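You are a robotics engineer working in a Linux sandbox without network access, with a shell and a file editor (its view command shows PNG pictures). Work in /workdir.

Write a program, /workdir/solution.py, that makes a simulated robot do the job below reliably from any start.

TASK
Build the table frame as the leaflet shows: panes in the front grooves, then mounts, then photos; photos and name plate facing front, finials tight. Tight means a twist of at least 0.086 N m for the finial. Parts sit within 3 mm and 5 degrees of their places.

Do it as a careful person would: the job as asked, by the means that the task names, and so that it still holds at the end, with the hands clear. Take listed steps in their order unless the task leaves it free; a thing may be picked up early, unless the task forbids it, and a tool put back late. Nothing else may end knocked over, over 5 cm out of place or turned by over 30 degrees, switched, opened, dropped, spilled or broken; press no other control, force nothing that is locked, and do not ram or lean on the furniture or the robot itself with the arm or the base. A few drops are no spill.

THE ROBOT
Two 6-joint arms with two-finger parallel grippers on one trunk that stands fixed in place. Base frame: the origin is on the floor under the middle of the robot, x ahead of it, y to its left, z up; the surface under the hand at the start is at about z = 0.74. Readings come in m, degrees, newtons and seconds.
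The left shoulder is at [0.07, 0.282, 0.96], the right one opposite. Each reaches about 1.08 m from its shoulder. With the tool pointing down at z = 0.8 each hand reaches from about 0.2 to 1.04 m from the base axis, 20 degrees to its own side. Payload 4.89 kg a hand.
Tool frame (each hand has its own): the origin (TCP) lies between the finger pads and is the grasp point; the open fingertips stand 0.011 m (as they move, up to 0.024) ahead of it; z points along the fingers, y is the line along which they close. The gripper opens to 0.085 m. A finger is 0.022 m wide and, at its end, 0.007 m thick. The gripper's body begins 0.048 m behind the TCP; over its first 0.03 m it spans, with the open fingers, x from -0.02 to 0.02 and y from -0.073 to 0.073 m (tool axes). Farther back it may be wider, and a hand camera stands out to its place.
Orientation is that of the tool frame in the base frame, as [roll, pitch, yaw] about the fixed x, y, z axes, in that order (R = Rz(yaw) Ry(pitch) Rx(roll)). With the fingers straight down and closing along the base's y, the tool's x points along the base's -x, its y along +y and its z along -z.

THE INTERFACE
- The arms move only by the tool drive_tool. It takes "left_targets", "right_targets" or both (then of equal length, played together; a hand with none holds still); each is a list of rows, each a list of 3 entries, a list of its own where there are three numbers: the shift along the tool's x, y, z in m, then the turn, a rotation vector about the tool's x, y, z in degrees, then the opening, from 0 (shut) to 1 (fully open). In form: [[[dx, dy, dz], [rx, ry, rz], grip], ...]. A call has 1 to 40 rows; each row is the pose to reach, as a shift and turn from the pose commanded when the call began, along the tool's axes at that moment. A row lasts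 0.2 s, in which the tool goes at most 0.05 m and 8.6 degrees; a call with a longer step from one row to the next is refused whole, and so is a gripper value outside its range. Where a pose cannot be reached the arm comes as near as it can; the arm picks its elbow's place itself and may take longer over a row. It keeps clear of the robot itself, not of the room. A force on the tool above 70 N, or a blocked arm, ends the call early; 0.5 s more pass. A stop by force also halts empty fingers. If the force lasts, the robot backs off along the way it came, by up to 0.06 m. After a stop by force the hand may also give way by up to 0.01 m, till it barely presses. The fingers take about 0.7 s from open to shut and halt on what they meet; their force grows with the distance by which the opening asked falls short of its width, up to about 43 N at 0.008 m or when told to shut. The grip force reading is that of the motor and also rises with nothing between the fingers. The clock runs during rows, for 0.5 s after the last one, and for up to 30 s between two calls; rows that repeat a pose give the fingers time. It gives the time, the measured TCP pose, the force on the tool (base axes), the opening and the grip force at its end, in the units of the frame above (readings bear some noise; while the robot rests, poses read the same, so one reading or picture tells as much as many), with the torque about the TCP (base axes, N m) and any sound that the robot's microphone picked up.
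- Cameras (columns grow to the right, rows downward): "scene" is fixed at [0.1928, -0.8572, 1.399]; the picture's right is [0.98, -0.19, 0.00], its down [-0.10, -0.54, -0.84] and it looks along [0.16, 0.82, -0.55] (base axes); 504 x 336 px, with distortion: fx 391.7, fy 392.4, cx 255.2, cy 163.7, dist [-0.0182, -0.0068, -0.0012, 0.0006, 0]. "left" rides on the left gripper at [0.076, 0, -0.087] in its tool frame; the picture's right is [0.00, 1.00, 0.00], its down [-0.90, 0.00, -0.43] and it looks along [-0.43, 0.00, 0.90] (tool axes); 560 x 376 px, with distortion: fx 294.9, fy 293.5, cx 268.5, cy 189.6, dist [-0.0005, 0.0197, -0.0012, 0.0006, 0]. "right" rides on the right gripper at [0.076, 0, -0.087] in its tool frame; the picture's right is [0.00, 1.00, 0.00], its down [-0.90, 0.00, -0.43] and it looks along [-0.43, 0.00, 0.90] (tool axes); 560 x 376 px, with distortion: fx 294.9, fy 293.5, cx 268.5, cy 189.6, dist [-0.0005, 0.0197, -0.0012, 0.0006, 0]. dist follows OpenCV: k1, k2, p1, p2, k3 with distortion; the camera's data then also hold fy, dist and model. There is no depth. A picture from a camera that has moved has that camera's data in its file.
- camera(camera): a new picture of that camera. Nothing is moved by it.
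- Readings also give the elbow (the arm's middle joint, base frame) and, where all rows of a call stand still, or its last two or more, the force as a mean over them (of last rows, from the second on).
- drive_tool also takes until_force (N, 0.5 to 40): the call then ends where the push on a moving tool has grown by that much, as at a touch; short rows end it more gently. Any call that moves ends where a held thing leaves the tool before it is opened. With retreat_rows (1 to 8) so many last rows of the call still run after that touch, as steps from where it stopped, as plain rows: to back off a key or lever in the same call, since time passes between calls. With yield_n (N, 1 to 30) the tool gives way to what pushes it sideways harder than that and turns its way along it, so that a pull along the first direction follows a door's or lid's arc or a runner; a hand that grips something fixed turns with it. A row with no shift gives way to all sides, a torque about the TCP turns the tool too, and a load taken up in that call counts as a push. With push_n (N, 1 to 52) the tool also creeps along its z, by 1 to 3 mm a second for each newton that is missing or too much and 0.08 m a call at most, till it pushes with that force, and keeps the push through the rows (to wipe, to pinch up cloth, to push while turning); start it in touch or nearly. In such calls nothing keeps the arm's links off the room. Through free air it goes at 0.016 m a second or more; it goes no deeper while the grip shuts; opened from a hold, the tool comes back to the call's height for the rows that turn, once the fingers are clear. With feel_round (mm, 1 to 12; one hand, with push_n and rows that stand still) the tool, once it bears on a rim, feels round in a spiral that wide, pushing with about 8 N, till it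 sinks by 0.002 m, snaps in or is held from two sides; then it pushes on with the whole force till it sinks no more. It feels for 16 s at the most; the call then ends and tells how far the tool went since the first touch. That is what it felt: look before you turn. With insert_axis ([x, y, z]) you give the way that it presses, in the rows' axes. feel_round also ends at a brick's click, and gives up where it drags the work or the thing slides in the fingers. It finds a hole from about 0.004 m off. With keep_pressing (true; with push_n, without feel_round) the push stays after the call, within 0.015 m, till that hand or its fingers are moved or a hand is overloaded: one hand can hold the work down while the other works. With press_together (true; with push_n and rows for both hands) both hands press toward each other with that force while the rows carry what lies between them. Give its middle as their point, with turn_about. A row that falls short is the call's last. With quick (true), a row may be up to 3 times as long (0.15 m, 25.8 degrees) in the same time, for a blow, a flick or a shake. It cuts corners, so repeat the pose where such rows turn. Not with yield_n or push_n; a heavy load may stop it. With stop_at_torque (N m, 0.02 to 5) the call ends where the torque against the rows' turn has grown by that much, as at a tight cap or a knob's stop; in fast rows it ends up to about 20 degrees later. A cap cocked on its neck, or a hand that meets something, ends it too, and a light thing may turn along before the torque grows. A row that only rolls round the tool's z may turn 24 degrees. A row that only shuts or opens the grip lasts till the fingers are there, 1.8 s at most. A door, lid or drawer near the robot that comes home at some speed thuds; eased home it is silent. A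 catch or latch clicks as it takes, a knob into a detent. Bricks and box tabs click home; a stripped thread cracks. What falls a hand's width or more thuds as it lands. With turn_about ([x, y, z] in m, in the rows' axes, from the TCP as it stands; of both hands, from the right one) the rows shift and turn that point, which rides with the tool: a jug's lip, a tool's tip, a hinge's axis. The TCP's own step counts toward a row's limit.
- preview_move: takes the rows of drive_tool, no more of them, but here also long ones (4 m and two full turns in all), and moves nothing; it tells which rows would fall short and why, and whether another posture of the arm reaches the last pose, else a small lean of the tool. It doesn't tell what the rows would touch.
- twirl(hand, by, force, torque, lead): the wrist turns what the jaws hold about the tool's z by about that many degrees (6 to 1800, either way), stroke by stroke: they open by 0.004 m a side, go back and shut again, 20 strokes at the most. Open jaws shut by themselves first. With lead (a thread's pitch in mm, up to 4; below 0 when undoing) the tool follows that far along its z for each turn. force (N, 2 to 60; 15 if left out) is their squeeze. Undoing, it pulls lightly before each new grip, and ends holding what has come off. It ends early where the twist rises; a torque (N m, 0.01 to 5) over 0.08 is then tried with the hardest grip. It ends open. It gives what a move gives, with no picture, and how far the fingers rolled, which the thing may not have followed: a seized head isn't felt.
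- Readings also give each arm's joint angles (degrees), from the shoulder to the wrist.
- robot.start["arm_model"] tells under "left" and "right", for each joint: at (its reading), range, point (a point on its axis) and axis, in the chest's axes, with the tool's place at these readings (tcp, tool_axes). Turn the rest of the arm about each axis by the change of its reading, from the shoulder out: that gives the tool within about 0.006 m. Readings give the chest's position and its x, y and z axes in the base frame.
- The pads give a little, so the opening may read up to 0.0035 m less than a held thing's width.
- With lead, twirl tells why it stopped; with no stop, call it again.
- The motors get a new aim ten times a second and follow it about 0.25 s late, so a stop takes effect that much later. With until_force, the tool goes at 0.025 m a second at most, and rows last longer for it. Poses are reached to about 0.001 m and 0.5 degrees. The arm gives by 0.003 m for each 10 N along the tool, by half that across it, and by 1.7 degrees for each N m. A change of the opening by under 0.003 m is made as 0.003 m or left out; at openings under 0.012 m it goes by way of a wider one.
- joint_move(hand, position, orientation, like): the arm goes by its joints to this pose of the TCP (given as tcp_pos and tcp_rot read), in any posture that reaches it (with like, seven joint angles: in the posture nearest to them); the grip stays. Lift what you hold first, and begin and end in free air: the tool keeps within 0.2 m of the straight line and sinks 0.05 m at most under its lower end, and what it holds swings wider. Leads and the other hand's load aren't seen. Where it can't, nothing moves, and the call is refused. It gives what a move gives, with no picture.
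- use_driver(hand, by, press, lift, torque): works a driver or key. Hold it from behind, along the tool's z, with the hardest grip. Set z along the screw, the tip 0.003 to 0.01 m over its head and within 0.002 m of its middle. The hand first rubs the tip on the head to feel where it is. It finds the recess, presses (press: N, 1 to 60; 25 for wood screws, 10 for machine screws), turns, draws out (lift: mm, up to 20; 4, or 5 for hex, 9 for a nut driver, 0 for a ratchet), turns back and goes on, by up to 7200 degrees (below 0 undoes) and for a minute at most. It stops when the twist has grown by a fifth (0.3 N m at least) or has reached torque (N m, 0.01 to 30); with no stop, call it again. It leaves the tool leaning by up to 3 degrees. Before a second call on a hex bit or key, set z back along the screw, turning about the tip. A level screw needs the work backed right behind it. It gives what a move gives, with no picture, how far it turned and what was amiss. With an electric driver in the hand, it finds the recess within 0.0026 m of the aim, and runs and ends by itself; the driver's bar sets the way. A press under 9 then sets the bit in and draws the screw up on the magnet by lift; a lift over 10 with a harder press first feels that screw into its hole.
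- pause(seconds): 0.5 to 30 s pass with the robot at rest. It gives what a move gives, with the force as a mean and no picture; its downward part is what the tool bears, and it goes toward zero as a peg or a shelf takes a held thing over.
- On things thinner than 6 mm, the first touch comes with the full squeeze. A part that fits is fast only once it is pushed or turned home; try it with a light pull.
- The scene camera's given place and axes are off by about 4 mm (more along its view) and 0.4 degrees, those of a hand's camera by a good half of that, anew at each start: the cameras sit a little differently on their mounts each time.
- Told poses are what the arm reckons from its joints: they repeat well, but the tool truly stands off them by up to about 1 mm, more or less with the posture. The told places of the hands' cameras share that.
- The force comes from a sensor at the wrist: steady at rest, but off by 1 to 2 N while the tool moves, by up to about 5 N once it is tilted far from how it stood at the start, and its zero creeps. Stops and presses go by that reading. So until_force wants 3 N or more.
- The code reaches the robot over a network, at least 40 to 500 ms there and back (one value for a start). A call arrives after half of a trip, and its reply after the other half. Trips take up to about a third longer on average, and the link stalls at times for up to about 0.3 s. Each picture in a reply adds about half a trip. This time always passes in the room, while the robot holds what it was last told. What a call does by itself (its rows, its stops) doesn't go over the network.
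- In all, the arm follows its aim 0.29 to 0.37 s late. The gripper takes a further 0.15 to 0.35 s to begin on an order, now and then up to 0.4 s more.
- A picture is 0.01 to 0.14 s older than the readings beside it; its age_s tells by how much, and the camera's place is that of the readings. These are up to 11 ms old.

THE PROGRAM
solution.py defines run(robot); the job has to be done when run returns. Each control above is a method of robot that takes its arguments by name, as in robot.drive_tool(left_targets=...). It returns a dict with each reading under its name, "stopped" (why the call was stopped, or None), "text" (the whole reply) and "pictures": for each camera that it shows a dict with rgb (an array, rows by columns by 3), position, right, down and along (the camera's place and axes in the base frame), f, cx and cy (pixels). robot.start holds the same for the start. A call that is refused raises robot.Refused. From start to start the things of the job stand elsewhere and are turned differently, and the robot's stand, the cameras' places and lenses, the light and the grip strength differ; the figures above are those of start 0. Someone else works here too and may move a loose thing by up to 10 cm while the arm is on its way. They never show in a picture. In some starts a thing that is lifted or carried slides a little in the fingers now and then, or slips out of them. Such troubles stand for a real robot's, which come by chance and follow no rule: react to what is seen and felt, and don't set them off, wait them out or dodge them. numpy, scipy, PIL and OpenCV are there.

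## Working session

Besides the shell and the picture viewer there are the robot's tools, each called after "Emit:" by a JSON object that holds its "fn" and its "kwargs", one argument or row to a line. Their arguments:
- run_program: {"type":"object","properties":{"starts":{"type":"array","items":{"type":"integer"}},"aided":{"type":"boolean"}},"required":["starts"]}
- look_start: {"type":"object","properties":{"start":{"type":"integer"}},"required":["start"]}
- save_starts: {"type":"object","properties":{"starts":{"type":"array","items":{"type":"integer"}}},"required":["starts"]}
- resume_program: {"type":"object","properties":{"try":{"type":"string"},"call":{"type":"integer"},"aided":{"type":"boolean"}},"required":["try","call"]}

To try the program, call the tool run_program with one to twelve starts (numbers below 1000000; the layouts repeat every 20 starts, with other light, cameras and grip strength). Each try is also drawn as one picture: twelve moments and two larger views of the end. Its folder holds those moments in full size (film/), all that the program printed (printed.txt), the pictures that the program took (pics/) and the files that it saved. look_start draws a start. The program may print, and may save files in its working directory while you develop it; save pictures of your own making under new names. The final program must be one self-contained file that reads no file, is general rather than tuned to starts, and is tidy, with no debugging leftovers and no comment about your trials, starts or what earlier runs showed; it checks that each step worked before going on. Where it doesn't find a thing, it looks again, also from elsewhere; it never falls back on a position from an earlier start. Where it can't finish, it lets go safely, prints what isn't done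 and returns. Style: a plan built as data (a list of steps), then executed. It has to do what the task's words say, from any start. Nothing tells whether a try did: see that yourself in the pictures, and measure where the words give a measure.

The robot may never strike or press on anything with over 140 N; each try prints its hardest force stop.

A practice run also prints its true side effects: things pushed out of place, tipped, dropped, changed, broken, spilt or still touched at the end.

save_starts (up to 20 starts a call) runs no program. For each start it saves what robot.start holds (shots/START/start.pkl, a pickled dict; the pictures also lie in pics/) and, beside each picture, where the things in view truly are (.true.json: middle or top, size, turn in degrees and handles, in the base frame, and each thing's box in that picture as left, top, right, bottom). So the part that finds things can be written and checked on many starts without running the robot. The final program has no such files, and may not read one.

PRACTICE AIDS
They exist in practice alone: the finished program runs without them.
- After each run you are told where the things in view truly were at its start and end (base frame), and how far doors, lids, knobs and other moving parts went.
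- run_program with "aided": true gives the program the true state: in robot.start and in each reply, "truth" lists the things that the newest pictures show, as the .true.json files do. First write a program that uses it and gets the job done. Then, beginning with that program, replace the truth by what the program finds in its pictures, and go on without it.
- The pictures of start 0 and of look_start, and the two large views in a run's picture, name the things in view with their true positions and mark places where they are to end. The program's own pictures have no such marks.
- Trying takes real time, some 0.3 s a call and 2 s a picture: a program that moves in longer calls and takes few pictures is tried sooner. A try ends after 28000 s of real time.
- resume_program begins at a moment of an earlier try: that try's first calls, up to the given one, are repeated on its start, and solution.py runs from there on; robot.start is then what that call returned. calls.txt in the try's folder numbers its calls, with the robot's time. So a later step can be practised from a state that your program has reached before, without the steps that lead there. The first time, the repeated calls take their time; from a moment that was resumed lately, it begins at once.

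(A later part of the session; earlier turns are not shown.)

```bash
cd /workdir && cat src/c_arm.py src/e_cell.py
```

```text
# ---------------------------------------------------------------- the arms

SHOULDER = mm(60, 420, 960)
UPPER_ARM, FOREARM, WRIST_OFFSET, WRIST_LINK, HAND_LENGTH, LINK_RADIUS = mm(425, 392, 130, 100, 242, 62)
TWIST_LIMIT, CROSSING_LIMIT = 168, 250 * MM
TRUNK_CORNER, TRUNK_RADIUS = mm(70, 282), 200 * MM
WALL_LIMITS = mm(730, 535)

Posture = namedtuple("Posture", "links twist span in_reach")


class Trouble(Exception):
    """A step did not work out."""


class Missing(Exception):
    """A part cannot be found or reached, so trying again is of no use."""


def pointing(yaw=0.0, lean=0.0):
    """Fingers down, the camera looking along yaw; lean tips the fingers forward, away from the camera."""
    return turn(EZ, yaw) @ np.diag([-1.0, 1.0, -1.0]) @ turn(EY, -lean)


def backed(hand, distance):
    """The hand drawn back along its fingers by so many millimetres."""
    return hand @ Pose(mm(0, 0, -distance))


def waypoints(start, targets, step):
    """Poses along straight lines from the start through the targets, at most step millimetres apart."""
    poses = []
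    for last, target in zip([start, *targets], targets):
        change = last.step_to(target)
        rows = int(max(np.linalg.norm(change[:3]) / (step * MM), np.linalg.norm(change[3:]) / (8 * DEG))) + 1
        poses += [last.nudged(change * (i + 1) / rows) for i in range(rows)]
    return poses


class Arm:
    """One arm and its load: held is the load's pose in the hand, drift the arm's own error where it is now."""

    def __init__(self, cell, name):
        self.cell, self.name = cell, name
        self.side = 1 if name == "left" else -1
        self.mount = Body("mount", None, Pose())
        self.aim = self.tool
        self.opening = FULL_OPENING
        self.load, self.held, self.drift, self.least_width = None, None, Pose(), 0.0

    def reading(self, key):
        return np.array(self.cell.readings[f"{self.name}_{key}"], float)

    @property
    def other(self):
        return self.cell.arms[-self.side]

    @property
    def tool(self):
        angles = self.reading("tcp_rot")
        return Pose(self.reading("tcp_pos"), Rotation.from_euler("xyz", angles, degrees=True).as_matrix())

    @property
    def width(self):
        return float(self.reading("gripper_width")) / MM

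    @property
    def gripper(self):
        return Body("gripper", gripper_shape(self.width), self.tool)

    def hand_for(self, pose):
        """The pose of the hand that puts its load at this pose."""
        return self.drift.inverse() @ pose @ self.held.inverse()

    @property
    def load_pose(self):
        return self.drift @ self.tool @ self.held

    def azimuth(self, wrist):
        """The direction of the arm's plane with the wrist at this place."""
        x, y = wrist[0] - SHOULDER[0], wrist[1] - SHOULDER[1] * self.side
        return (np.arctan2(y, x) + self.side * np.arcsin(min(WRIST_OFFSET / np.hypot(x, y), 1))) / DEG

    def posture(self, hand):
        """Points along the forearm and wrist, and the angle of the last joint, at this pose of the hand."""
        wrist = hand.p - HAND_LENGTH * hand.R[:, 2]
        normal = turn(EZ, self.azimuth(wrist))[:, 1]
        outward = unit(np.cross(hand.R[:, 2], normal))
        bend = wrist - WRIST_LINK * outward
        end, shoulder = bend + self.side * WRIST_OFFSET * normal, SHOULDER * (1, self.side, 1)
        span = np.linalg.norm(end - shoulder)
        along = (UPPER_ARM ** 2 - FOREARM ** 2 + span ** 2) / (2 * span)
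        up = np.sqrt(max(UPPER_ARM ** 2 - along ** 2, 0))
        elbow = shoulder + (along * (end - shoulder) + up * np.cross(end - shoulder, normal)) / span
        chain = [(elbow + end) / 2, end, bend, wrist, (wrist + hand.p) / 2]
        twist = np.arctan2(-outward @ hand.R[:, 1], -outward @ hand.R[:, 0]) / DEG
        links = np.linspace(chain[:-1], chain[1:], 4).reshape(-1, 3)
        in_reach = (0.16 < span < 0.8 and abs(twist) < TWIST_LIMIT and abs(hand.R[:, 2] @ normal) < 0.93
                    and max(-self.side * point[1] for point in (wrist, hand.p)) < CROSSING_LIMIT
                    and (np.vstack([links, hand(CAMERA.p)])[:, :2] < WALL_LIMITS).all()
                    and cdist(links[:, :2], [TRUNK_CORNER * (1, -self.side)]).min() > TRUNK_RADIUS)
        return Posture(links, twist, span, in_reach)

    def drawn_in(self, hand):
        """The pose, moved toward the shoulder as far as the arm's length needs."""
        inward = unit((SHOULDER * (1, self.side, 1) - hand.p) * (1, 1, 0))
        poses = (hand.shifted(inward * distance * MM) for distance in range(0, 300, 10))
        return next((pose for pose in poses if self.posture(pose).span < 0.8), hand)

    def room(self, hand, opening, obstacles, floor):
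        """How far (mm) hand and arm stay from the obstacles and the floor's level; below 0 if out of reach."""
        shape, (links, _, _, in_reach) = hand_shape(opening), self.posture(hand)
        middles, halves = shape.blocks.mean(axis=1), np.ptp(shape.blocks, axis=1) / 2
        lowest = min((hand(middles)[:, 2] - halves @ np.abs(hand.R[2])).min(), links[:, 2].min() - LINK_RADIUS)
        if lowest < floor or not in_reach:
            return -1.0
        close = obstacles.data[obstacles.query_ball_point(hand(mm(20, 0, -55)), 0.125)]
        by_links = obstacles.query(links, distance_upper_bound=0.1)[0].min() - LINK_RADIUS
        return min(shape.distance(hand.inverse()(close)), lowest - floor, by_links) / MM

    def call(self, control, **arguments):
        reply = self.cell.readings = getattr(self.cell.robot, control)(**arguments)
        for arm in (self, self.other):
            if arm.load and arm.opening == 0 and arm.width < arm.least_width:
                part = arm.load
                self.cell.lose(part, arm.load_pose)
                raise Trouble(f"the {part.name} slipped out of the fingers")
        return reply

    def rows(self, poses):
        steps = [self.aim.step_to(pose) for pose in poses]
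        return {f"{self.name}_targets": [[s[:3].tolist(), (s[3:] / DEG).tolist(), self.opening / FULL_OPENING]
                                         for s in steps]}

    def drive(self, poses, **options):
        """Run through these poses, one a row. Returns why it stopped early, or None."""
        for first in range(0, len(poses), 40):
            batch = poses[first:first + 40]
            reply = self.call("drive_tool", **self.rows(batch), **options)
            if reply["stopped"] or "out of reach" in reply["text"]:
                self.aim = self.tool
                return reply["stopped"] or "out of reach"
            self.aim = batch[-1]
        return None

    def move(self, *targets, step=40, **options):
        """Straight lines through the targets, at most step millimetres a row."""
        return self.drive(waypoints(self.aim, targets, step) + [targets[-1]], **options)

    def shift(self, x=0.0, y=0.0, z=0.0, **options):
        return self.move(self.aim.shifted(mm(x, y, z)), **options)

    def grip(self, opening):
        self.opening = opening
        return self.drive([self.aim] * 2)

    def route(self, target, height):
        """Up to the height, across and down. Wide turns are made fingers down, so the wrist stays off its stop."""
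        ends = [self.tool, target]
        top = max(height, *(pose.p[2] for pose in ends))
        first, last = (pose.at_height(top) for pose in ends)
        twists = [self.posture(pose).twist for pose in (first, last)]
        stations = int(max(np.ptp(twists), np.linalg.norm(first.step_to(last)[3:]) / DEG) / 110)
        ways = [first] if top - ends[0].p[2] > 2 * MM else []
        for *place, twist in np.linspace([*first.p, twists[0]], [*last.p, twists[1]], stations + 2)[1:-1]:
            ways.append(Pose(place, pointing(self.azimuth(place) + twist)))
        ways += [last] if top - target.p[2] > 2 * MM else []
        return [self.drawn_in(pose) for pose in ways] + [target]

    def go(self, target, height=0.0):
        """Move in free air."""
        self.aim = self.tool
        stopped = self.move(*self.route(target, height))
        if self.tool.near(target, 25, 5) and not self.tool.near(target, 3, 1.5):
            self.aim = self.tool
            stopped = self.move(target)
        if not self.tool.near(target, 5, 2):
            raise Trouble(f"the {self.name} arm did not get where it was sent ({stopped or 'it fell short'})")

    def look(self):
        data = self.cell.robot.camera(camera=self.name)["pictures"][self.name]
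        picture = Picture(data, self.mount, [self.gripper, self.other.gripper])
        picture.told.p = self.tool.p + picture.told.R @ CAMERA.R.T @ CAMERA.p
        return picture


# ---------------------------------------------------------------- the bench (mm from the middle of the base's top)

LOOKOUTS = [(0.40, 0.08), (0.30, 0.25), (0.52, 0.25)]
BASE_VIEWS = [(-60, 30, 280, 0, -10), (0, 130, 280, -90, 0), (-160, 120, 280, -35, 15)]
SIDE_VIEWS = [(-230, 250, 320, 10, 5), (-230, 400, 320, -10, 5), (-100, 420, 320, -20, 0),
              (10, 350, 320, 0, -5), (-100, 250, 320, 20, 0)]
FRONT_VIEWS = [(-130, 250, 280, -90, -5), (-230, 170, 270, -30, -5), (-190, 50, 280, 0, -20)]
ROUND_VIEWS = [(0, 0, 360, 0, -22), (-130, -100, 360, 20, -8), (-130, 100, 360, -30, -8), (10, 150, 360, -90, -5),
               (90, 60, 360, -90, -18), (70, -90, 360, -70, -28)]
SEARCH_PLACES = [(-100, 0), (-100, 300), (-100, -300), (60, 0), (60, 330), (60, -330)]
CLEAR = POST_HEIGHT + RAIL_HEIGHT + FINIAL_HEIGHT + 15
MAT, TABLE, BACK_OF_MAT = -BASE_HEIGHT, -BASE_HEIGHT - 12, 150


class Cell:
    """The robot, the base of the frame, and the parts: loose ones, fallen ones not yet found, and those built in."""

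    def __init__(self, robot):
        self.robot, self.readings = robot, robot.start
        self.arms = {1: Arm(self, "left"), -1: Arm(self, "right")}
        self.base, self.fixtures, self.first_pictures = None, [], []
        self.loose, self.fallen, self.built, self.failed_grips = [], [], {}, []

    def at(self, x=0.0, y=0.0, z=0.0, yaw=0.0):
        """A pose given in millimetres and degrees from the middle of the base's top."""
        return self.base.pose @ Pose(mm(x, y, z), turn(EZ, yaw))

    def hand_at(self, x, y, z, yaw=0.0, lean=0.0):
        return self.at(x, y, z) @ Pose(R=pointing(yaw, lean))

    def offset(self, pose):
        """Where a pose is from the middle of the base's top, in millimetres."""
        return self.base.pose.inverse()(pose.p) / MM

    def level(self, z):
        return self.base.pose.p[2] + z * MM

    def arm_for(self, pose):
        return self.arms[1 if self.offset(pose)[1] > 0 else -1]

    @property
    def laden(self):
        """The arm that holds something, or None."""
        return next((arm for arm in self.arms.values() if arm.load), None)

    @property
    def frame(self):
        return [self.base, *self.built.values()]

    @property
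    def known(self):
        return self.frame + self.fixtures + self.loose

    def obstacles(self, but=None):
        """Points on all that a hand has to keep off. The leaflet behind the mat counts as a wall that leans back."""
        wall = mm(*((BACK_OF_MAT + 16 + 0.55 * z, y, MAT + z) for y in range(-500, 501, 10) for z in range(0, 240, 10)))
        return cKDTree(np.vstack([self.base.pose(wall)] + [body.bulk for body in self.known if body is not but]))

    def has_failed(self, hand):
        return any(hand.near(failed, 8, 12) for failed in self.failed_grips)

    def spots(self, x_range, y_range, spacing, z=MAT):
        return self.base.pose(level_grid(mm(*x_range), mm(*sorted(y_range)), z * MM, spacing))

    def viewing_hand(self, arm, x, y, z, yaw, lean):
        """The hand's pose for this place of the camera, given as for the left arm and mirrored for the right."""
        hand = self.hand_at(x, y * arm.side, z, yaw * arm.side, lean)
        return hand.shifted(-hand.R @ CAMERA.p)

    def view(self, arm, *viewpoint):
        arm.go(self.viewing_hand(arm, *viewpoint))
        return arm.look()

    def park(self, arm):
        home = Pose((0.42, 0.45 * arm.side, 1.122), pointing(-45 * arm.side))
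        if not arm.tool.near(home, 5, 5):
            arm.go(home)

    def tour(self, views, x=0.0, y=0.0):
        """The pictures of each arm from those of these views, counted from (x, y), that it can reach."""
        pictures = {side: [] for side in self.arms}
        for side, arm in self.arms.items():
            for dx, dy, *rest in views if y * side > -130 else []:
                viewpoint = x + dx, y * side + dy, *rest
                if arm.posture(self.viewing_hand(arm, *viewpoint)).in_reach:
                    self.park(arm.other)
                    arm.opening = FULL_OPENING
                    with contextlib.suppress(Trouble):
                        pictures[side].append(self.view(arm, *viewpoint))
        return pictures

    def find_base(self):
        """Look from one place after another, till what is seen has the base's shape from all round."""
        R = pointing(0, -20)
        for (x, y), arm in itertools.product(LOOKOUTS, self.arms.values()):
            arm.mount.pose, arm.other.mount.pose = Pose(), Pose()
            self.park(arm.other)
            arm.go(Pose((x, y * arm.side, 1.24) - R @ CAMERA.p, R))
            pose = find_board([arm.look()], 80, 360, 0.78)
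            if pose:
                self.base = Body("base", base_shape(), pose)
                pictures = self.tour(BASE_VIEWS + SIDE_VIEWS)
                self.first_pictures = pictures[1] + pictures[-1]
                if all(pictures.values()) and calibrate([self.base], self.first_pictures) > 0.6:
                    return pictures
        raise Missing("the base of the frame is nowhere to be seen")

    def side_parts(self, pictures):
        found = []
        for side in pictures:
            spots = self.spots((-200, BACK_OF_MAT), (170 * side, 470 * side), 2.5)
            for finder in (find_posts, find_sheets):
                found += finder(pictures[side], spots, self.base.pose.R)
        return found

    def front_parts(self, pictures):
        pictures = pictures[1] + pictures[-1]
        found = find_plate(pictures, self.spots((-270, -50), (-120, 120), 2), self.base.pose.R)
        finials = find_finials(pictures, self.spots((-280, -50), (-330, 330), 2), self.frame)
        found += off_the_plate(finials, self.loose + [plate for _, plate in found])
        if ("rail", 0) not in self.built:
            found += find_rail(pictures, self.level(MAT), self.frame)
        return found

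    def note(self, found):
        """Take what was found in place of what was known of these kinds."""
        kinds = {part.name for _, part in found}
        self.loose = [part for part in self.loose if part.name not in kinds] + [part for _, part in found]
        print("  found", [(p.name[:6], round(s, 2), *np.round(self.offset(p.pose)[:2]).astype(int).tolist(), int(p.pose.tilt)) for s, p in found])  #D

    def survey(self):
        """Find the base, fit the cameras to it, and find the parts and what they stand in."""
        pictures = self.find_base()
        self.note(self.side_parts({side: pictures[side][len(BASE_VIEWS):] for side in pictures}))
        calibrate([self.base] + self.loose, self.first_pictures)
        pictures = self.tour(FRONT_VIEWS)
        self.first_pictures += pictures[1] + pictures[-1]
        self.note(self.front_parts(pictures))
        self.fixtures = [Body("jig", jig_shape(), self.base.pose)]
        self.fixtures += [Body("holder", holder_shape(part.name), part.pose)
                          for part in self.loose if part.name not in ("rail", "finial")]

    def lose(self, part, pose):
        """Note that a part is out of hand and has to be found again; it was last at this pose."""
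        for arm in self.arms.values():
            if arm.load is part:
                arm.load = None
        self.loose = [other for other in self.loose if other is not part]
        part.pose = pose
        self.fallen.append(part)

    def regain(self, part, astray):
        """Note that a part that was out of hand is known to be at its pose."""
        self.fallen.remove(part)
        self.loose.append(part)
        part.astray = astray

    def shifted_base(self, pictures):
        """The pose at which the base shows clearly better than where it was, or None."""
        here = fit(pictures, [self.base], {self.base: spread(0.001, 0.001)}, reaches=(0.8,))[self.base]
        tried = [(max(here + 0.12, 0.5), None)]
        for guess in filter(None, (self.base.pose, find_board(pictures, 80, 360, self.level(0)))):
            base = Body("base", self.base.shape, guess)
            search(base, pictures, grid(x=(8, 2), y=(8, 2), yaw=(1.5, 0.5)), blur=1.5)
            tried.append((refine(base, pictures, reach=2, yaw=1), base.pose))
        print("  mat", round(here, 2), [(round(s, 2), st(self.base.pose.step_to(p))[[0, 1, 2, 5]]) for s, p in tried[1:]])  #D
        return max(tried, key=lambda pair: pair[0])[1]

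    def look_round(self, views, x=0.0, y=0.0):
        """A tour after something has gone amiss. The mat lies loose, and may have shifted with all that is on it."""
        pictures = self.tour(views, x, y)
        pose = self.shifted_base(pictures[1] + pictures[-1])
        if not pose:
            return pictures
        change = pose @ self.base.pose.inverse()
        for body in self.known + self.fallen:
            body.pose = change @ body.pose
        for part in self.loose + self.fallen:
            part.home = change @ part.home
        for picture in self.first_pictures:
            picture.told = change @ picture.told
        raise Trouble("the mat has shifted")

    def seek(self, part, seat=None):
        """Look all round the place where a part was last. Returns whether it was found; it is then a loose part."""
        x, y, _ = self.offset(Pose(part.middle))
        pictures = self.look_round(ROUND_VIEWS, np.clip(x, -100, 60), np.clip(y, -420, 420))
        pictures = pictures[1] + pictures[-1]
        print("  VIEWS", repr(part.name), [p.call for p in pictures])  #D
        fit(pictures, self.frame + self.loose, {picture.slack: spread(0.5, 0.05) for picture in pictures})
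        found = self.find_upright(part, pictures, seat)
        if not found:
            found, part.sureness = self.find_stray(part.name, pictures, x, y), 0.1
        if found:
            ways = [Pose()] if part.name.endswith(("post", "finial")) else ways_round(part.name)
            turns = [np.linalg.norm(part.pose.step_to(found.pose @ way)[3:]) for way in ways]
            part.pose = found.pose @ ways[np.argmin(turns)]
            part.astray = not part.pose.near(part.home, 2.5, 3)
            print("  sought", part.name, self.offset(part.pose), pp(part.pose)[3:], part.astray)  #D
            self.loose.append(part)
        return bool(found)

    def find_upright(self, part, pictures, seat):
        """The part, if it has fallen straight down: into its seat, or back to where it came from."""
        for guess, within, sideways in ((seat, 30, grid()), (part.home, 100, grid(x=(3, 1), y=(8, 1), pitch=(4, 0.5)))):
            if not guess or np.linalg.norm((part.pose.p - guess.p)[:2]) > within * MM:
                continue
            found = Part(part.name, guess)
            share = settle(found, pictures, spread(1, 1.5), self.known, [*misfits(part.name), (sideways, 0.05)])
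            print("  guess", round(share, 2), st(guess.step_to(found.pose)))  #D
            empty = guess is part.home and lacks_brass(pictures, found)
            if share > 0.6 and guess.step_to(found.pose)[2] > -2 * MM and not empty:
                return found
        return None

    def could_rest(self, points, gap):
        """Whether a thing with these points on its surface lies within the gap of a support, and is sunk in none."""
        lowest = points[:, 2].min()
        if lowest < self.level(TABLE - 4) or any(body.shape.depth(body.own(points)) > 4 * MM for body in self.frame):
            return False
        return lowest < self.level(MAT) + gap or any(body.shape.distance(body.own(points)) < gap for body in self.known)

    def find_stray(self, kind, pictures, x, y):
        """A part of this kind near (x, y) that is none of the known ones, or None."""
        found, x_range, y_range = [], (-260, BACK_OF_MAT), (y - 260, y + 260)
        if kind == "finial":
            for z in (MAT, TABLE, 0, POST_HEIGHT + RAIL_HEIGHT, POST_HEIGHT + STUD):
                found += find_finials(pictures, self.spots((-45, 45) if z >= 0 else x_range, y_range, 2, z), self.frame)
            found = off_the_plate(found, self.loose)
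        else:
            low, high = self.at(x - 250, y - 280, TABLE - 4).p, self.at(min(x + 250, 280), y + 280, 290).p
            part = locate(kind, pictures, self.first_pictures, low, high, self.known, self.could_rest)
            if part or not kind.endswith("post"):
                return part and levelled(part, pictures, [self.level(z) for z in (MAT, TABLE, 0)], self.known)
            found = find_posts(pictures, self.spots(x_range, y_range, 2.5), self.base.pose.R)
        known = np.array([body.pose.p for body in self.known])
        print("  strays", [(p.name, round(s, 2), *np.round(self.offset(p.pose)).astype(int).tolist(), int(p.pose.tilt)) for s, p in distinct(found)])  #D
        new = [part for _, part in distinct(found) if part.name == kind and cdist(known, [part.pose.p]).min() > 14 * MM]
        return min(new, key=lambda part: np.linalg.norm(self.offset(part.pose)[:2] - (x, y)), default=None)

    def nearest(self, kind, pose):
        """The loose part of this kind to use at a pose, one that is astray before all others.
        If none is known, it is looked for where such parts stand, and then all over the bench."""
        def at_hand():
            parts = [part for part in self.loose if part.name == kind]
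            return min(parts, key=lambda part: (not part.astray, np.linalg.norm(part.pose.p - pose.p)), default=None)

        in_front = kind in ("rail", "finial", "name plate")
        finder, usual = (self.front_parts, FRONT_VIEWS) if in_front else (self.side_parts, SIDE_VIEWS)
        for views in (usual, FRONT_VIEWS + SIDE_VIEWS):
            if not at_hand():
                self.note(finder(self.look_round(views)))
        if at_hand() or any(self.seek(Part(kind, self.at(x, y, MAT))) for x, y in SEARCH_PLACES):
            return at_hand()
        raise Missing(f"no {kind} is to be seen")
```

```bash
cd /workdir && cat src/f_handle.py src/y_plan.py src/z_run.py; cat dev/t70.py; cat dev/h.py; cat dev/mk.sh dev/final.sh
```

```text
# ---------------------------------------------------------------- taking parts

Grip = namedtuple("Grip", "hand opening width")
Grip.__doc__ = """The hand's pose in a part's axes, how far it opens for it and how wide the part is there (mm)."""


def usual_grip(kind, arm, facing=0):
    """The grip in which a part is built in; facing is the yaw of its seat."""
    R = pointing(-90 * arm.side - facing)
    if kind.endswith("post"):
        return Grip(Pose(mm(0, 0, POST_HEIGHT - 8), R), 38, POST_DEPTH)
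    if kind == "rail":
        return Grip(Pose(mm(0, 0, 2 + fingertip(RAIL_WIDTH)), R), 36, RAIL_WIDTH)
    if kind == "finial":
        return Grip(Pose(mm(0, 0, 6 - FINIAL_WAIST + fingertip(FINIAL_WIDTH)), R), 34, FINIAL_WIDTH)
    if kind == "name plate":
        return Grip(backed(Pose(mm(0, 0, 17), pointing(0, 27)), fingertip(PLATE_WIDTH)), FULL_OPENING, PLATE_WIDTH)
    depth = 24 if kind.endswith("photo") else 17
    return Grip(Pose(mm(0, 0, SHEET_HEIGHT + fingertip(3) - depth), R), 20, SIZES[kind][0])


def alike(kind):
    """The ways round in which a part is the same."""
    return ways_round(kind)[:{"mount": 4, "pane": 4, "rail": 4, "double post": 2}.get(kind, 1)]


def usual_grips(kind, arm, facing, ways):
    """The usual grip for each of these ways round, and those near it that will do as well."""
    usual, shifts = usual_grip(kind, arm, facing), [Pose()]
    if kind == "rail":
        shifts = [Pose(mm(0, y, 25 * np.sin(lean * DEG)), turn(EY, -lean)) for lean in (0, 4, 8) for y in (0, 15, -15)]
    elif kind == "name plate":
        shifts.append(Pose(mm(0, 0, 18), turn(EY, -SLOT_LEAN)) @ Pose(mm(0, 0, -17)))
    return [usual._replace(hand=way @ shift @ usual.hand) for shift in shifts for way in ways]


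def inspect(cell, arm, part):
    """Look at a loose part closely from two sides, since it may have been moved."""
    cell.park(arm.other)
    arm.opening = FULL_OPENING
    x, y, _ = cell.offset(part.pose)
    top = cell.offset(Pose(part.pose(part.shape.points).max(axis=0)))[2]
    pictures = []
    for back, yaw in ((30, -45), (0, -90)):
        hand = cell.hand_at(min(x - back, -110) if top < 20 else x - back, y, top + 75, yaw * arm.side)
        arm.go(hand, 0 if pictures else cell.level(CLEAR + 30))
        pictures.append(arm.look())
    before = part.pose  #D
    if part.name == "finial":
        share, seen = settle_finial(pictures, cell.at(x, y, MAT).p)
        part.pose = seen.pose
    else:
        share = refine(part, pictures, cell.frame, yaw=2 if part.name == "rail" else 6)
    print("  inspect", part.name, round(share, 2), cell.offset(part.pose), st(before.step_to(part.pose)))  #D
    if too_faint(part, share, 0.45):
        cell.loose = [other for other in cell.loose if other.name != part.name]
        raise Trouble(f"the {part.name} is no longer where it was")
    part.home = part.pose


def roomy_grip(cell, arms, part, grips, enough=3.0):
    """The first of the grips, and the arm for it, with enough room (mm) on the way in; else the roomiest."""
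    others = cell.obstacles(but=part)
    obstacles = others if part.name == "finial" else cell.obstacles()
    floor = min(cell.level(MAT), part.bulk[:, 2].min()) - 2 * MM
    most, best = 0.5, None
    for grip, arm in itertools.product(grips, arms):
        hand, room = part.pose @ grip.hand, enough
        if hand.R[2, 2] > -0.45 or cell.has_failed(hand):
            continue
        for back, up in ((0, 0), (12, 0), (25, 0), (50, 0), (50, 30), (50, 60), (50, 100)):
            room = min(room, arm.room(backed(hand, back).shifted(mm(0, 0, up)), grip.opening, obstacles, floor))
            if room <= most:
                break
        else:
            if jaws_shape(grip.opening).depth(hand.inverse()(others.data)) > MM:
                continue
            most, best = room, (arm, grip)
            if room == enough:
                break
    if not best:
        raise Missing(f"the {part.name} lies where the fingers cannot get at it")
    print("  room", round(most, 1), best[0].name, pp(best[1].hand), best[1][1:], (part.pose @ best[1].hand).R[:, 2])  #D
    return best


def take(cell, arm, part, grip, height=0.0):
    """Come in along the fingers and grip the part; it then lies square between the pads."""
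    hand, arm.opening = part.pose @ grip.hand, grip.opening
    arm.go(backed(hand, 50), height)
    if arm.move(hand, step=10, until_force=8) and not arm.tool.near(hand, 3, 3):
        raise Trouble(f"the fingers met something on the way to the {part.name}")
    arm.grip(0)
    print("  take", part.name, round(arm.width, 1), st(hand.step_to(arm.tool)), arm.reading("ft_force"), arm.reading("grip_force"))  #D
    arm.least_width = 0.4 * grip.width
    if arm.width < max(grip.width - 3.5, arm.least_width):
        raise Trouble(f"the fingers did not get hold of the {part.name}")
    held, pads = arm.tool.inverse() @ part.pose, Pose(mm(0, 0, fingertip(grip.width) - 8))
    across = np.abs(held.R[1]).argmax()
    held = pads @ Pose(R=swing(held.R[:, across] * np.sign(held.R[1, across]), EY)) @ pads.inverse() @ held
    middle = held(mm(0, 0, SIZES[part.name][2] / 2))
    arm.load, arm.held, arm.drift = part, held.shifted(-EY * middle[1]), Pose()
    cell.loose = [other for other in cell.loose if other is not part]


def pick_up(cell, arms, part, grips):
    """Take a part by the first of these grips that has room, and lift it. Returns the arm."""
    arm, grip = roomy_grip(cell, arms, part, grips)
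    cell.park(arm.other)
    hand = part.pose @ grip.hand
    try:
        take(cell, arm, part, grip, cell.level(CLEAR + 70) if part.astray else 0)
    except Trouble:
        cell.failed_grips += [hand] if part.astray or part.name == "finial" else []
        cell.lose(part, part.pose)
        raise
    if part.astray:
        arm.look(); cell.robot.camera(camera="scene"); print("  gripped", REC.n)  #D
        arm.shift(z=25 if part.name == "finial" else 80, step=5, until_force=25)
        arm.look(); print("  lifted", REC.n, arm.width, arm.reading("ft_force"), st(hand.step_to(arm.tool)))  #D
    else:
        arm.move(backed(arm.aim, 60) if part.name == "rail" else arm.aim.shifted(mm(0, 0, 40)), step=10)
    return arm


def fetch(cell, kind, seat):
    """Get a part of this kind into a hand, in its usual grip. Returns the arm."""
    facing = 180 * (seat.R[:, 0] @ cell.base.pose.R[:, 0] < 0)
    if cell.laden:
        return regrip(cell, cell.laden, facing)
    part = cell.nearest(kind, seat)
    arm = cell.arm_for(part.pose)
    if not part.astray:
        inspect(cell, arm, part)
        with contextlib.suppress(Missing):
            return pick_up(cell, [arm], part, usual_grips(kind, arm, facing, [Pose()]))
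    part.astray = True
    for hand in (arm, arm.other):
        with contextlib.suppress(Missing):
            return regrip(cell, pick_up(cell, [hand], part, usual_grips(kind, hand, facing, alike(kind))), facing)
    with contextlib.suppress(Missing):
        return regrip(cell, pick_up(cell, [arm, arm.other], part, all_grips(kind, lying=True)), facing)
    dislodge(cell, part)
    raise Trouble(f"the {kind} could not be gripped as it lay, and has been shifted")


# ---------------------------------------------------------------- putting parts in

Fitting = namedtuple("Fitting", "above entry span play")
Fitting.__doc__ = """How a part goes in (mm): it is watched at the height above and engages at the height entry;
it does so up to span either side of its middle, and has to be steady within play along x and y."""
NUDGES = [(0, 0), (0, 0), (0.5, 0), (-0.5, 0), (0, 0.8), (0, -0.8), (1, 0), (-1, 0), (0, 0), (0, 0)]


def low_way(cell, arm, target, ceiling):
    """Poses that take the hand to over the target, rising only where it or its load would come too close.
    A post gets more room below, since it can slide a long way in the fingers and still be held."""
    obstacles, floor, load = cell.obstacles(), cell.level(MAT), arm.held(arm.load.shape.bulk)
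    if arm.load.name.endswith("post"):
        load = np.vstack([load, load + mm(0, 0, 16)])

    def room(hand):
        by_load = min(obstacles.query(hand(load))[0].min(), hand(load)[:, 2].min() - floor) / MM
        return min(by_load, arm.room(hand, round(arm.width), obstacles, floor))

    z, way = arm.tool.p[2], []
    hands = waypoints(arm.tool, arm.route(target.at_height(z), 0), 25)
    for here, ahead in zip([arm.tool, *hands], [*hands, hands[-1]]):
        while z < ceiling and min(room(here.at_height(z)), room(ahead.at_height(z))) < 20:
            z += 10 * MM
        way.append(here.at_height(z))
    return way


def carry(cell, arm, pose):
    """Bring the load to this pose, passing over everything. What would bounce and roll far is kept low.
    The way down is felt, in case the load hangs lower than it was taken."""
    target, lowest = arm.hand_for(pose), arm.load_pose(arm.load.shape.points)[:, 2].min()
    height = arm.tool.p[2] + cell.level(25 if arm.load.name == "name plate" else CLEAR) - lowest
    if arm.load.name.endswith(("post", "finial")):
        way = low_way(cell, arm, target, height)
        print("  way", [int(cell.offset(hand)[2]) for hand in way])  #D
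        if arm.move(*way):
            raise Trouble(f"the {arm.load.name} could not be carried to its place")
        arm.go(way[-1])
    else:
        arm.go(target.shifted(mm(0, 0, 15)), height)
    if arm.move(target, step=5, until_force=6):
        arm.shift(z=12)


def both_views(cell, arm, viewpoint):
    """Pictures of both hands, set right by the edges of the frame."""
    arm.other.opening = FULL_OPENING
    pictures = [arm.look(), cell.view(arm.other, *viewpoint)]
    slacks = {picture.slack: spread(0.7, 0.08) for picture in pictures}
    fit(pictures, cell.frame, slacks, [arm.load] if arm.load else [], reaches=(2, 1.2, 0.9))
    return pictures


def viewpoint_for(cell, arm, kind, seat):
    """From where the other hand's camera watches a part go into its seat."""
    special = {"rail": (-190, 200, 290, -45, 35), "name plate": (-120, 270, 150, -70, 35)}
    return special.get(kind, (-170, cell.offset(seat)[1] * arm.other.side + 150, 278, -40, 32))


def watch(cell, arm, viewpoint, unsure=False):
    """Measure with both cameras how the load sits in the hand; it may have slid along the pads."""
    part = arm.load
    part.pose = arm.load_pose
    pictures = both_views(cell, arm, viewpoint)
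    arm.drift = pictures[0].drift
    part.pose = arm.load_pose
    if unsure:
        search(part, pictures, arm.held.own_steps(grid(x=(20, 2), z=(20, 2), pitch=(24, 1.5))), cell.frame, blur=1.6)
    own = np.abs(arm.held.R.T)
    freedom = np.concatenate([own @ mm(1, 0.3, 1), own @ (0.15, 0.4, 0.15) * DEG * (3 if unsure else 1)])
    in_hand = (arm.drift @ arm.tool).inverse() @ part.pose
    slides = in_hand.own_steps(grid(x=(8, 1), z=(10, 1), pitch=(0 if part.name == "finial" else 6, 0.5)))
    lengthways = (grid(y=(110, 1)), 0.03) if part.name == "rail" else (grid(z=(33, 1)), 0.08)
    share = settle(part, pictures, freedom, cell.frame, [(grid(z=(12, 0.5)), 0.02), (slides, 0.08), lengthways])
    print("  watch", round(share, 2), st(arm.load_pose.step_to(part.pose)), round(arm.width, 1), REC.n)  #D
    if too_faint(part, share, 0.42):
        raise Trouble(f"the {part.name} cannot be made out in the hand")
    arm.held = (arm.drift @ arm.tool).inverse() @ part.pose
    return pictures


def steady(arm, goal, fitting):
    """Bring the load over the goal. The arm's steps are coarser than the play, so it tries till one fits."""
    target = arm.hand_for(goal)
    stopped = arm.move(target, step=4, until_force=4)
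    for count in range(10):
        error = goal.step_to(arm.load_pose)
        skew = abs(error[5]) * fitting.span
        if stopped or (np.abs(error[:2]) / MM + (skew, 0) < fitting.play).all():
            break
        target = target.shifted(-0.7 * goal.R @ (error[:3] * (1, 1, 0)))
        wiggle = turn(EZ, 1.5 * (-1) ** count * (skew > 0.6 * fitting.play[0]))
        arm.drive([target @ Pose(mm(0, 0, -6), wiggle)] * 2 + [target.shifted(mm(0, 0, 3)), target, target])
    print("  steady", count, bool(stopped), st(goal.step_to(arm.load_pose)))  #D
    return stopped


def feel_in(cell, arm, seat, fitting):
    """Lower the load from above its seat till it has engaged; where it misses, measure anew."""
    carry(cell, arm, seat @ Pose(mm(0, 0, fitting.above)))
    for nudge in NUDGES:
        watch(cell, arm, viewpoint_for(cell, arm, arm.load.name, seat))
        arm.move(arm.hand_for(seat @ Pose(mm(*nudge, fitting.above))))
        stopped = (steady(arm, seat @ Pose(mm(*nudge, fitting.entry + 3)), fitting)
                   or arm.shift(z=-3 - min(7, fitting.entry - 2), step=1, until_force=4))
        print("  probe", nudge, bool(stopped), st(seat.step_to(arm.load_pose)), arm.reading("ft_force"))  #D
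        if not stopped:
            return
        arm.shift(z=fitting.above - height_over(arm, seat), step=5)
    raise Trouble(f"the {arm.load.name} does not go in")


def height_over(arm, seat):
    return seat.step_to(arm.load_pose)[2] / MM


def lower(arm, seat, height=0.0, force=None):
    """Go on down to this height over the seat; with a force, till the load bears on its seat."""
    arm.shift(z=height + 2 * bool(force) - height_over(arm, seat), step=5, until_force=8)
    if force:
        arm.shift(z=-5 - force / 2, step=1, until_force=force)
    short = height_over(arm, seat) - height
    print("  lower", st(seat.step_to(arm.load_pose)), arm.reading("ft_force"))  #D
    if short > 7:
        raise Trouble(f"the {arm.load.name} sticks {short:.0f} mm short of its place")


def release(cell, arm, opening, distance=60):
    """Let go and draw back. The part counts as fallen till it has been seen in its place."""
    part = arm.load
    cell.lose(part, arm.load_pose)
    arm.grip(opening)
    arm.move(backed(arm.aim, distance), step=15)
    return part


def confirm(cell, arm, part, seat):
    """See that the part sits at its seat."""
    arm.grip(FULL_OPENING)
    pictures = both_views(cell, arm, viewpoint_for(cell, arm, part.name, seat))
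    part.pose = seat
    share = settle(part, pictures, spread(1, [0.5, 0.5, 1.5]), cell.frame, misfits(part.name))
    print("  confirm", part.name, round(share, 2), st(seat.step_to(part.pose)), REC.n, cell.readings["clock"])  #D
    if too_faint(part, share, 0.5) or not part.pose.near(seat, 2.5, 4):
        if share > 0.6 and part.name == "name plate":
            cell.regain(part, astray=True)
        raise Trouble(f"the {part.name} does not sit right")
    cell.fallen.remove(part)
    return part


# ---------------------------------------------------------------- the plan

Step = namedtuple("Step", "action kind place")

PLAN = [
    Step(set_post, "double post", 2), Step(set_post, "end post", 3),
    Step(set_post, "double post", 1), Step(set_post, "end post", 0),
    Step(slide_sheet, "hill photo", 0), Step(slide_sheet, "boat photo", 1), Step(slide_sheet, "sunset photo", 2),
    *(Step(slide_sheet, "mount", bay) for bay in range(3)),
    *(Step(slide_sheet, "pane", bay) for bay in range(3)),
    Step(lay_rail, "rail", 0),
    *(Step(screw_finial, "finial", place) for place in (1, 0, 2, 3)),
    Step(set_plate, "name plate", 0),
]
ATTEMPTS = 12


def perform(cell, step):
    """Do one step. After a mishap the hands stand back, what has fallen is found, and the step is tried anew."""
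    tries_with_load = 0
    for attempt in range(ATTEMPTS):
        seat = seat_for(cell, step.kind, step.place)
        try:
            if attempt:
                stand_back(cell)
            if tries_with_load >= 3:
                put_down(cell)
            while cell.fallen:
                part = cell.fallen[0]
                found = cell.seek(part, seat)
                cell.fallen.remove(part)
                if found and step.kind not in ("finial", "name plate") and part.pose.near(seat, 2.5, 4):
                    cell.loose.remove(part)
                    return part, seat
            return step.action(cell, step.kind, seat), seat
        except (Trouble, cell.robot.Refused) as trouble:
            print(f"{step.kind} {step.place + 1}: {trouble}")
            tries_with_load = tries_with_load + 1 if cell.laden else 0
    raise Missing(f"the {step.kind} could not be fitted in {ATTEMPTS} attempts")


def build(cell):
    for step in PLAN:
        if (step.kind, step.place) in cell.built: continue  #D
        print("STEP", step.kind, step.place, REC.n)  #D
        part, seat = perform(cell, step)
        part.pose = Pose([*part.pose.p[:2], seat.p[2]], seat.R)
        cell.built[step.kind, step.place] = part
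        cell.failed_grips.clear()
        snapshot(cell, PLAN.index(step))  #D


def run(robot):
    cell = Cell(robot)
    try:
        cell.survey()
        build(cell)
    except (Trouble, Missing, robot.Refused) as trouble:
        print(f"Stopping: {trouble}")
    for tidy_up in (stand_back, put_down) if cell.base else ():
        with contextlib.suppress(Trouble, robot.Refused):
            tidy_up(cell)
    undone = [f"{step.kind} {step.place + 1}" for step in PLAN if (step.kind, step.place) not in cell.built]
    print("Not done: " + ", ".join(undone) if undone else "The frame is built.")
exec(open('/workdir/dev/h.py').read())
import re,builtins
from multiprocessing import Pool
def one(run):
    out=[]
    global print
    log,files,S,dbg=rundata(run)
    for m in re.finditer(r"VIEWS '([a-z ]+)' \[(.*?)\]",dbg):
        calls=[int(c) for c in m.group(2).split(',')]
        tag=[s for s in S if str(s[0]).startswith('seek') and s[1]<calls[0]][-1][0]
        cell=load(run,tag); ps=[pic(cell,c) for c in calls]; t=time.time(); L=[]
        print=lambda *a: L.append(' '.join(map(str,a)))
        r=cell.shifted_base(ps); out.append('%s %s %s n=%d built=%d %s %s %.1fs'%(run,tag,m.group(1),len(ps),len(cell.built),'SHIFT' if r else '-',L[-1],time.time()-t))
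    return out
if __name__=='__main__':
    runs=[os.path.basename(f) for f in sorted(glob.glob('/workdir/runs/025*')+glob.glob('/workdir/runs/03[1-4]*'))]
    with Pool(4) as p:
        for o in p.imap(one,runs): builtins.print('\n'.join(o),flush=True)
exec(open('/workdir/dev/replay.py').read())
import types
REC=types.SimpleNamespace(n=0)
_src=open('/workdir/dev/rec.py').read()
exec(_src[_src.index('def _U('):_src.index('def snapshot')]); exec(_src[_src.index('def restore'):_src.index('_seek=')])
@functools.lru_cache(2)
def rundata(run):
    f=glob.glob('/workdir/runs/%s'%run)[0]
    log=pickle.load(open(f+'/log.pkl','rb'))
    files=[x for x in sorted(glob.glob(f+'/pics/*.png'),key=lambda x:int(os.path.basename(x).split('_')[0])) if not os.path.basename(x).startswith('000')]
    cams=[i for i,l in enumerate(log) if l[0]=='camera']
    return log,dict(zip(cams,files[len(files)-len(cams):])),pickle.load(open(f+'/states.pkl','rb')),open(f+'/dbg.txt').read()
def load(run,tag):
    log,files,S,_=rundata(run); t,n,d=[s for s in S if str(s[0])==str(tag)][0]
    o=[l[2] for l in log[:n+1] if 'left_tcp_pos' in l[2]][-1]
    cell=Cell(types.SimpleNamespace(start=o)); restore(cell,d); cell.run=run; return cell
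def pic(cell,call):
    log,files,_,_=rundata(cell.run); keep=cell.readings
    cell.readings=[l[2] for l in log[:call+1] if 'left_tcp_pos' in l[2]][-1]
    h=log[call][1]['camera']; data=dict(log[call][2]['pictures'][h]); data['rgb']=cv2.imread(files[call])[:,:,::-1]
    cell.robot.camera=lambda camera: {'pictures':{h:data}}
    p=cell.arms[1 if h=='left' else -1].look(); p.call=call; p.truth=log[call][2].get('truth'); cell.readings=keep; return p
def first(cell):
    log,files,S,_=rundata(cell.run); return [pic(cell,c) for c in sorted(files) if c<=S[0][1]][1:]
#!/bin/bash
cd /workdir; cat src/[a-y]_*.py dev/rec.py > solution.py
if [ -n "$2" ]; then python3 - "$2" "$3" >> solution.py <<'P'
import sys,pickle,glob
S=pickle.load(open(glob.glob('/workdir/runs/%s*'%sys.argv[1])[0]+'/states.pkl','rb'))
t,n,d=[s for s in S if str(s[0])==sys.argv[2]][0]
print('STATE=',repr(d)); print('TAG=',repr(t)); print('RUN=',repr(sys.argv[1])); print('resume at call',n,file=sys.stderr)
P
else echo "STATE=None" >> solution.py; fi
cat dev/$1.py >> solution.py
#!/bin/bash
cd /workdir; cat src/0_head.py src/[a-z]_*.py 2>/dev/null | grep -v '#D$' > solution.py; python3 -m py_compile solution.py; wc solution.py; python3 -m pyflakes solution.py 2>/dev/null
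```

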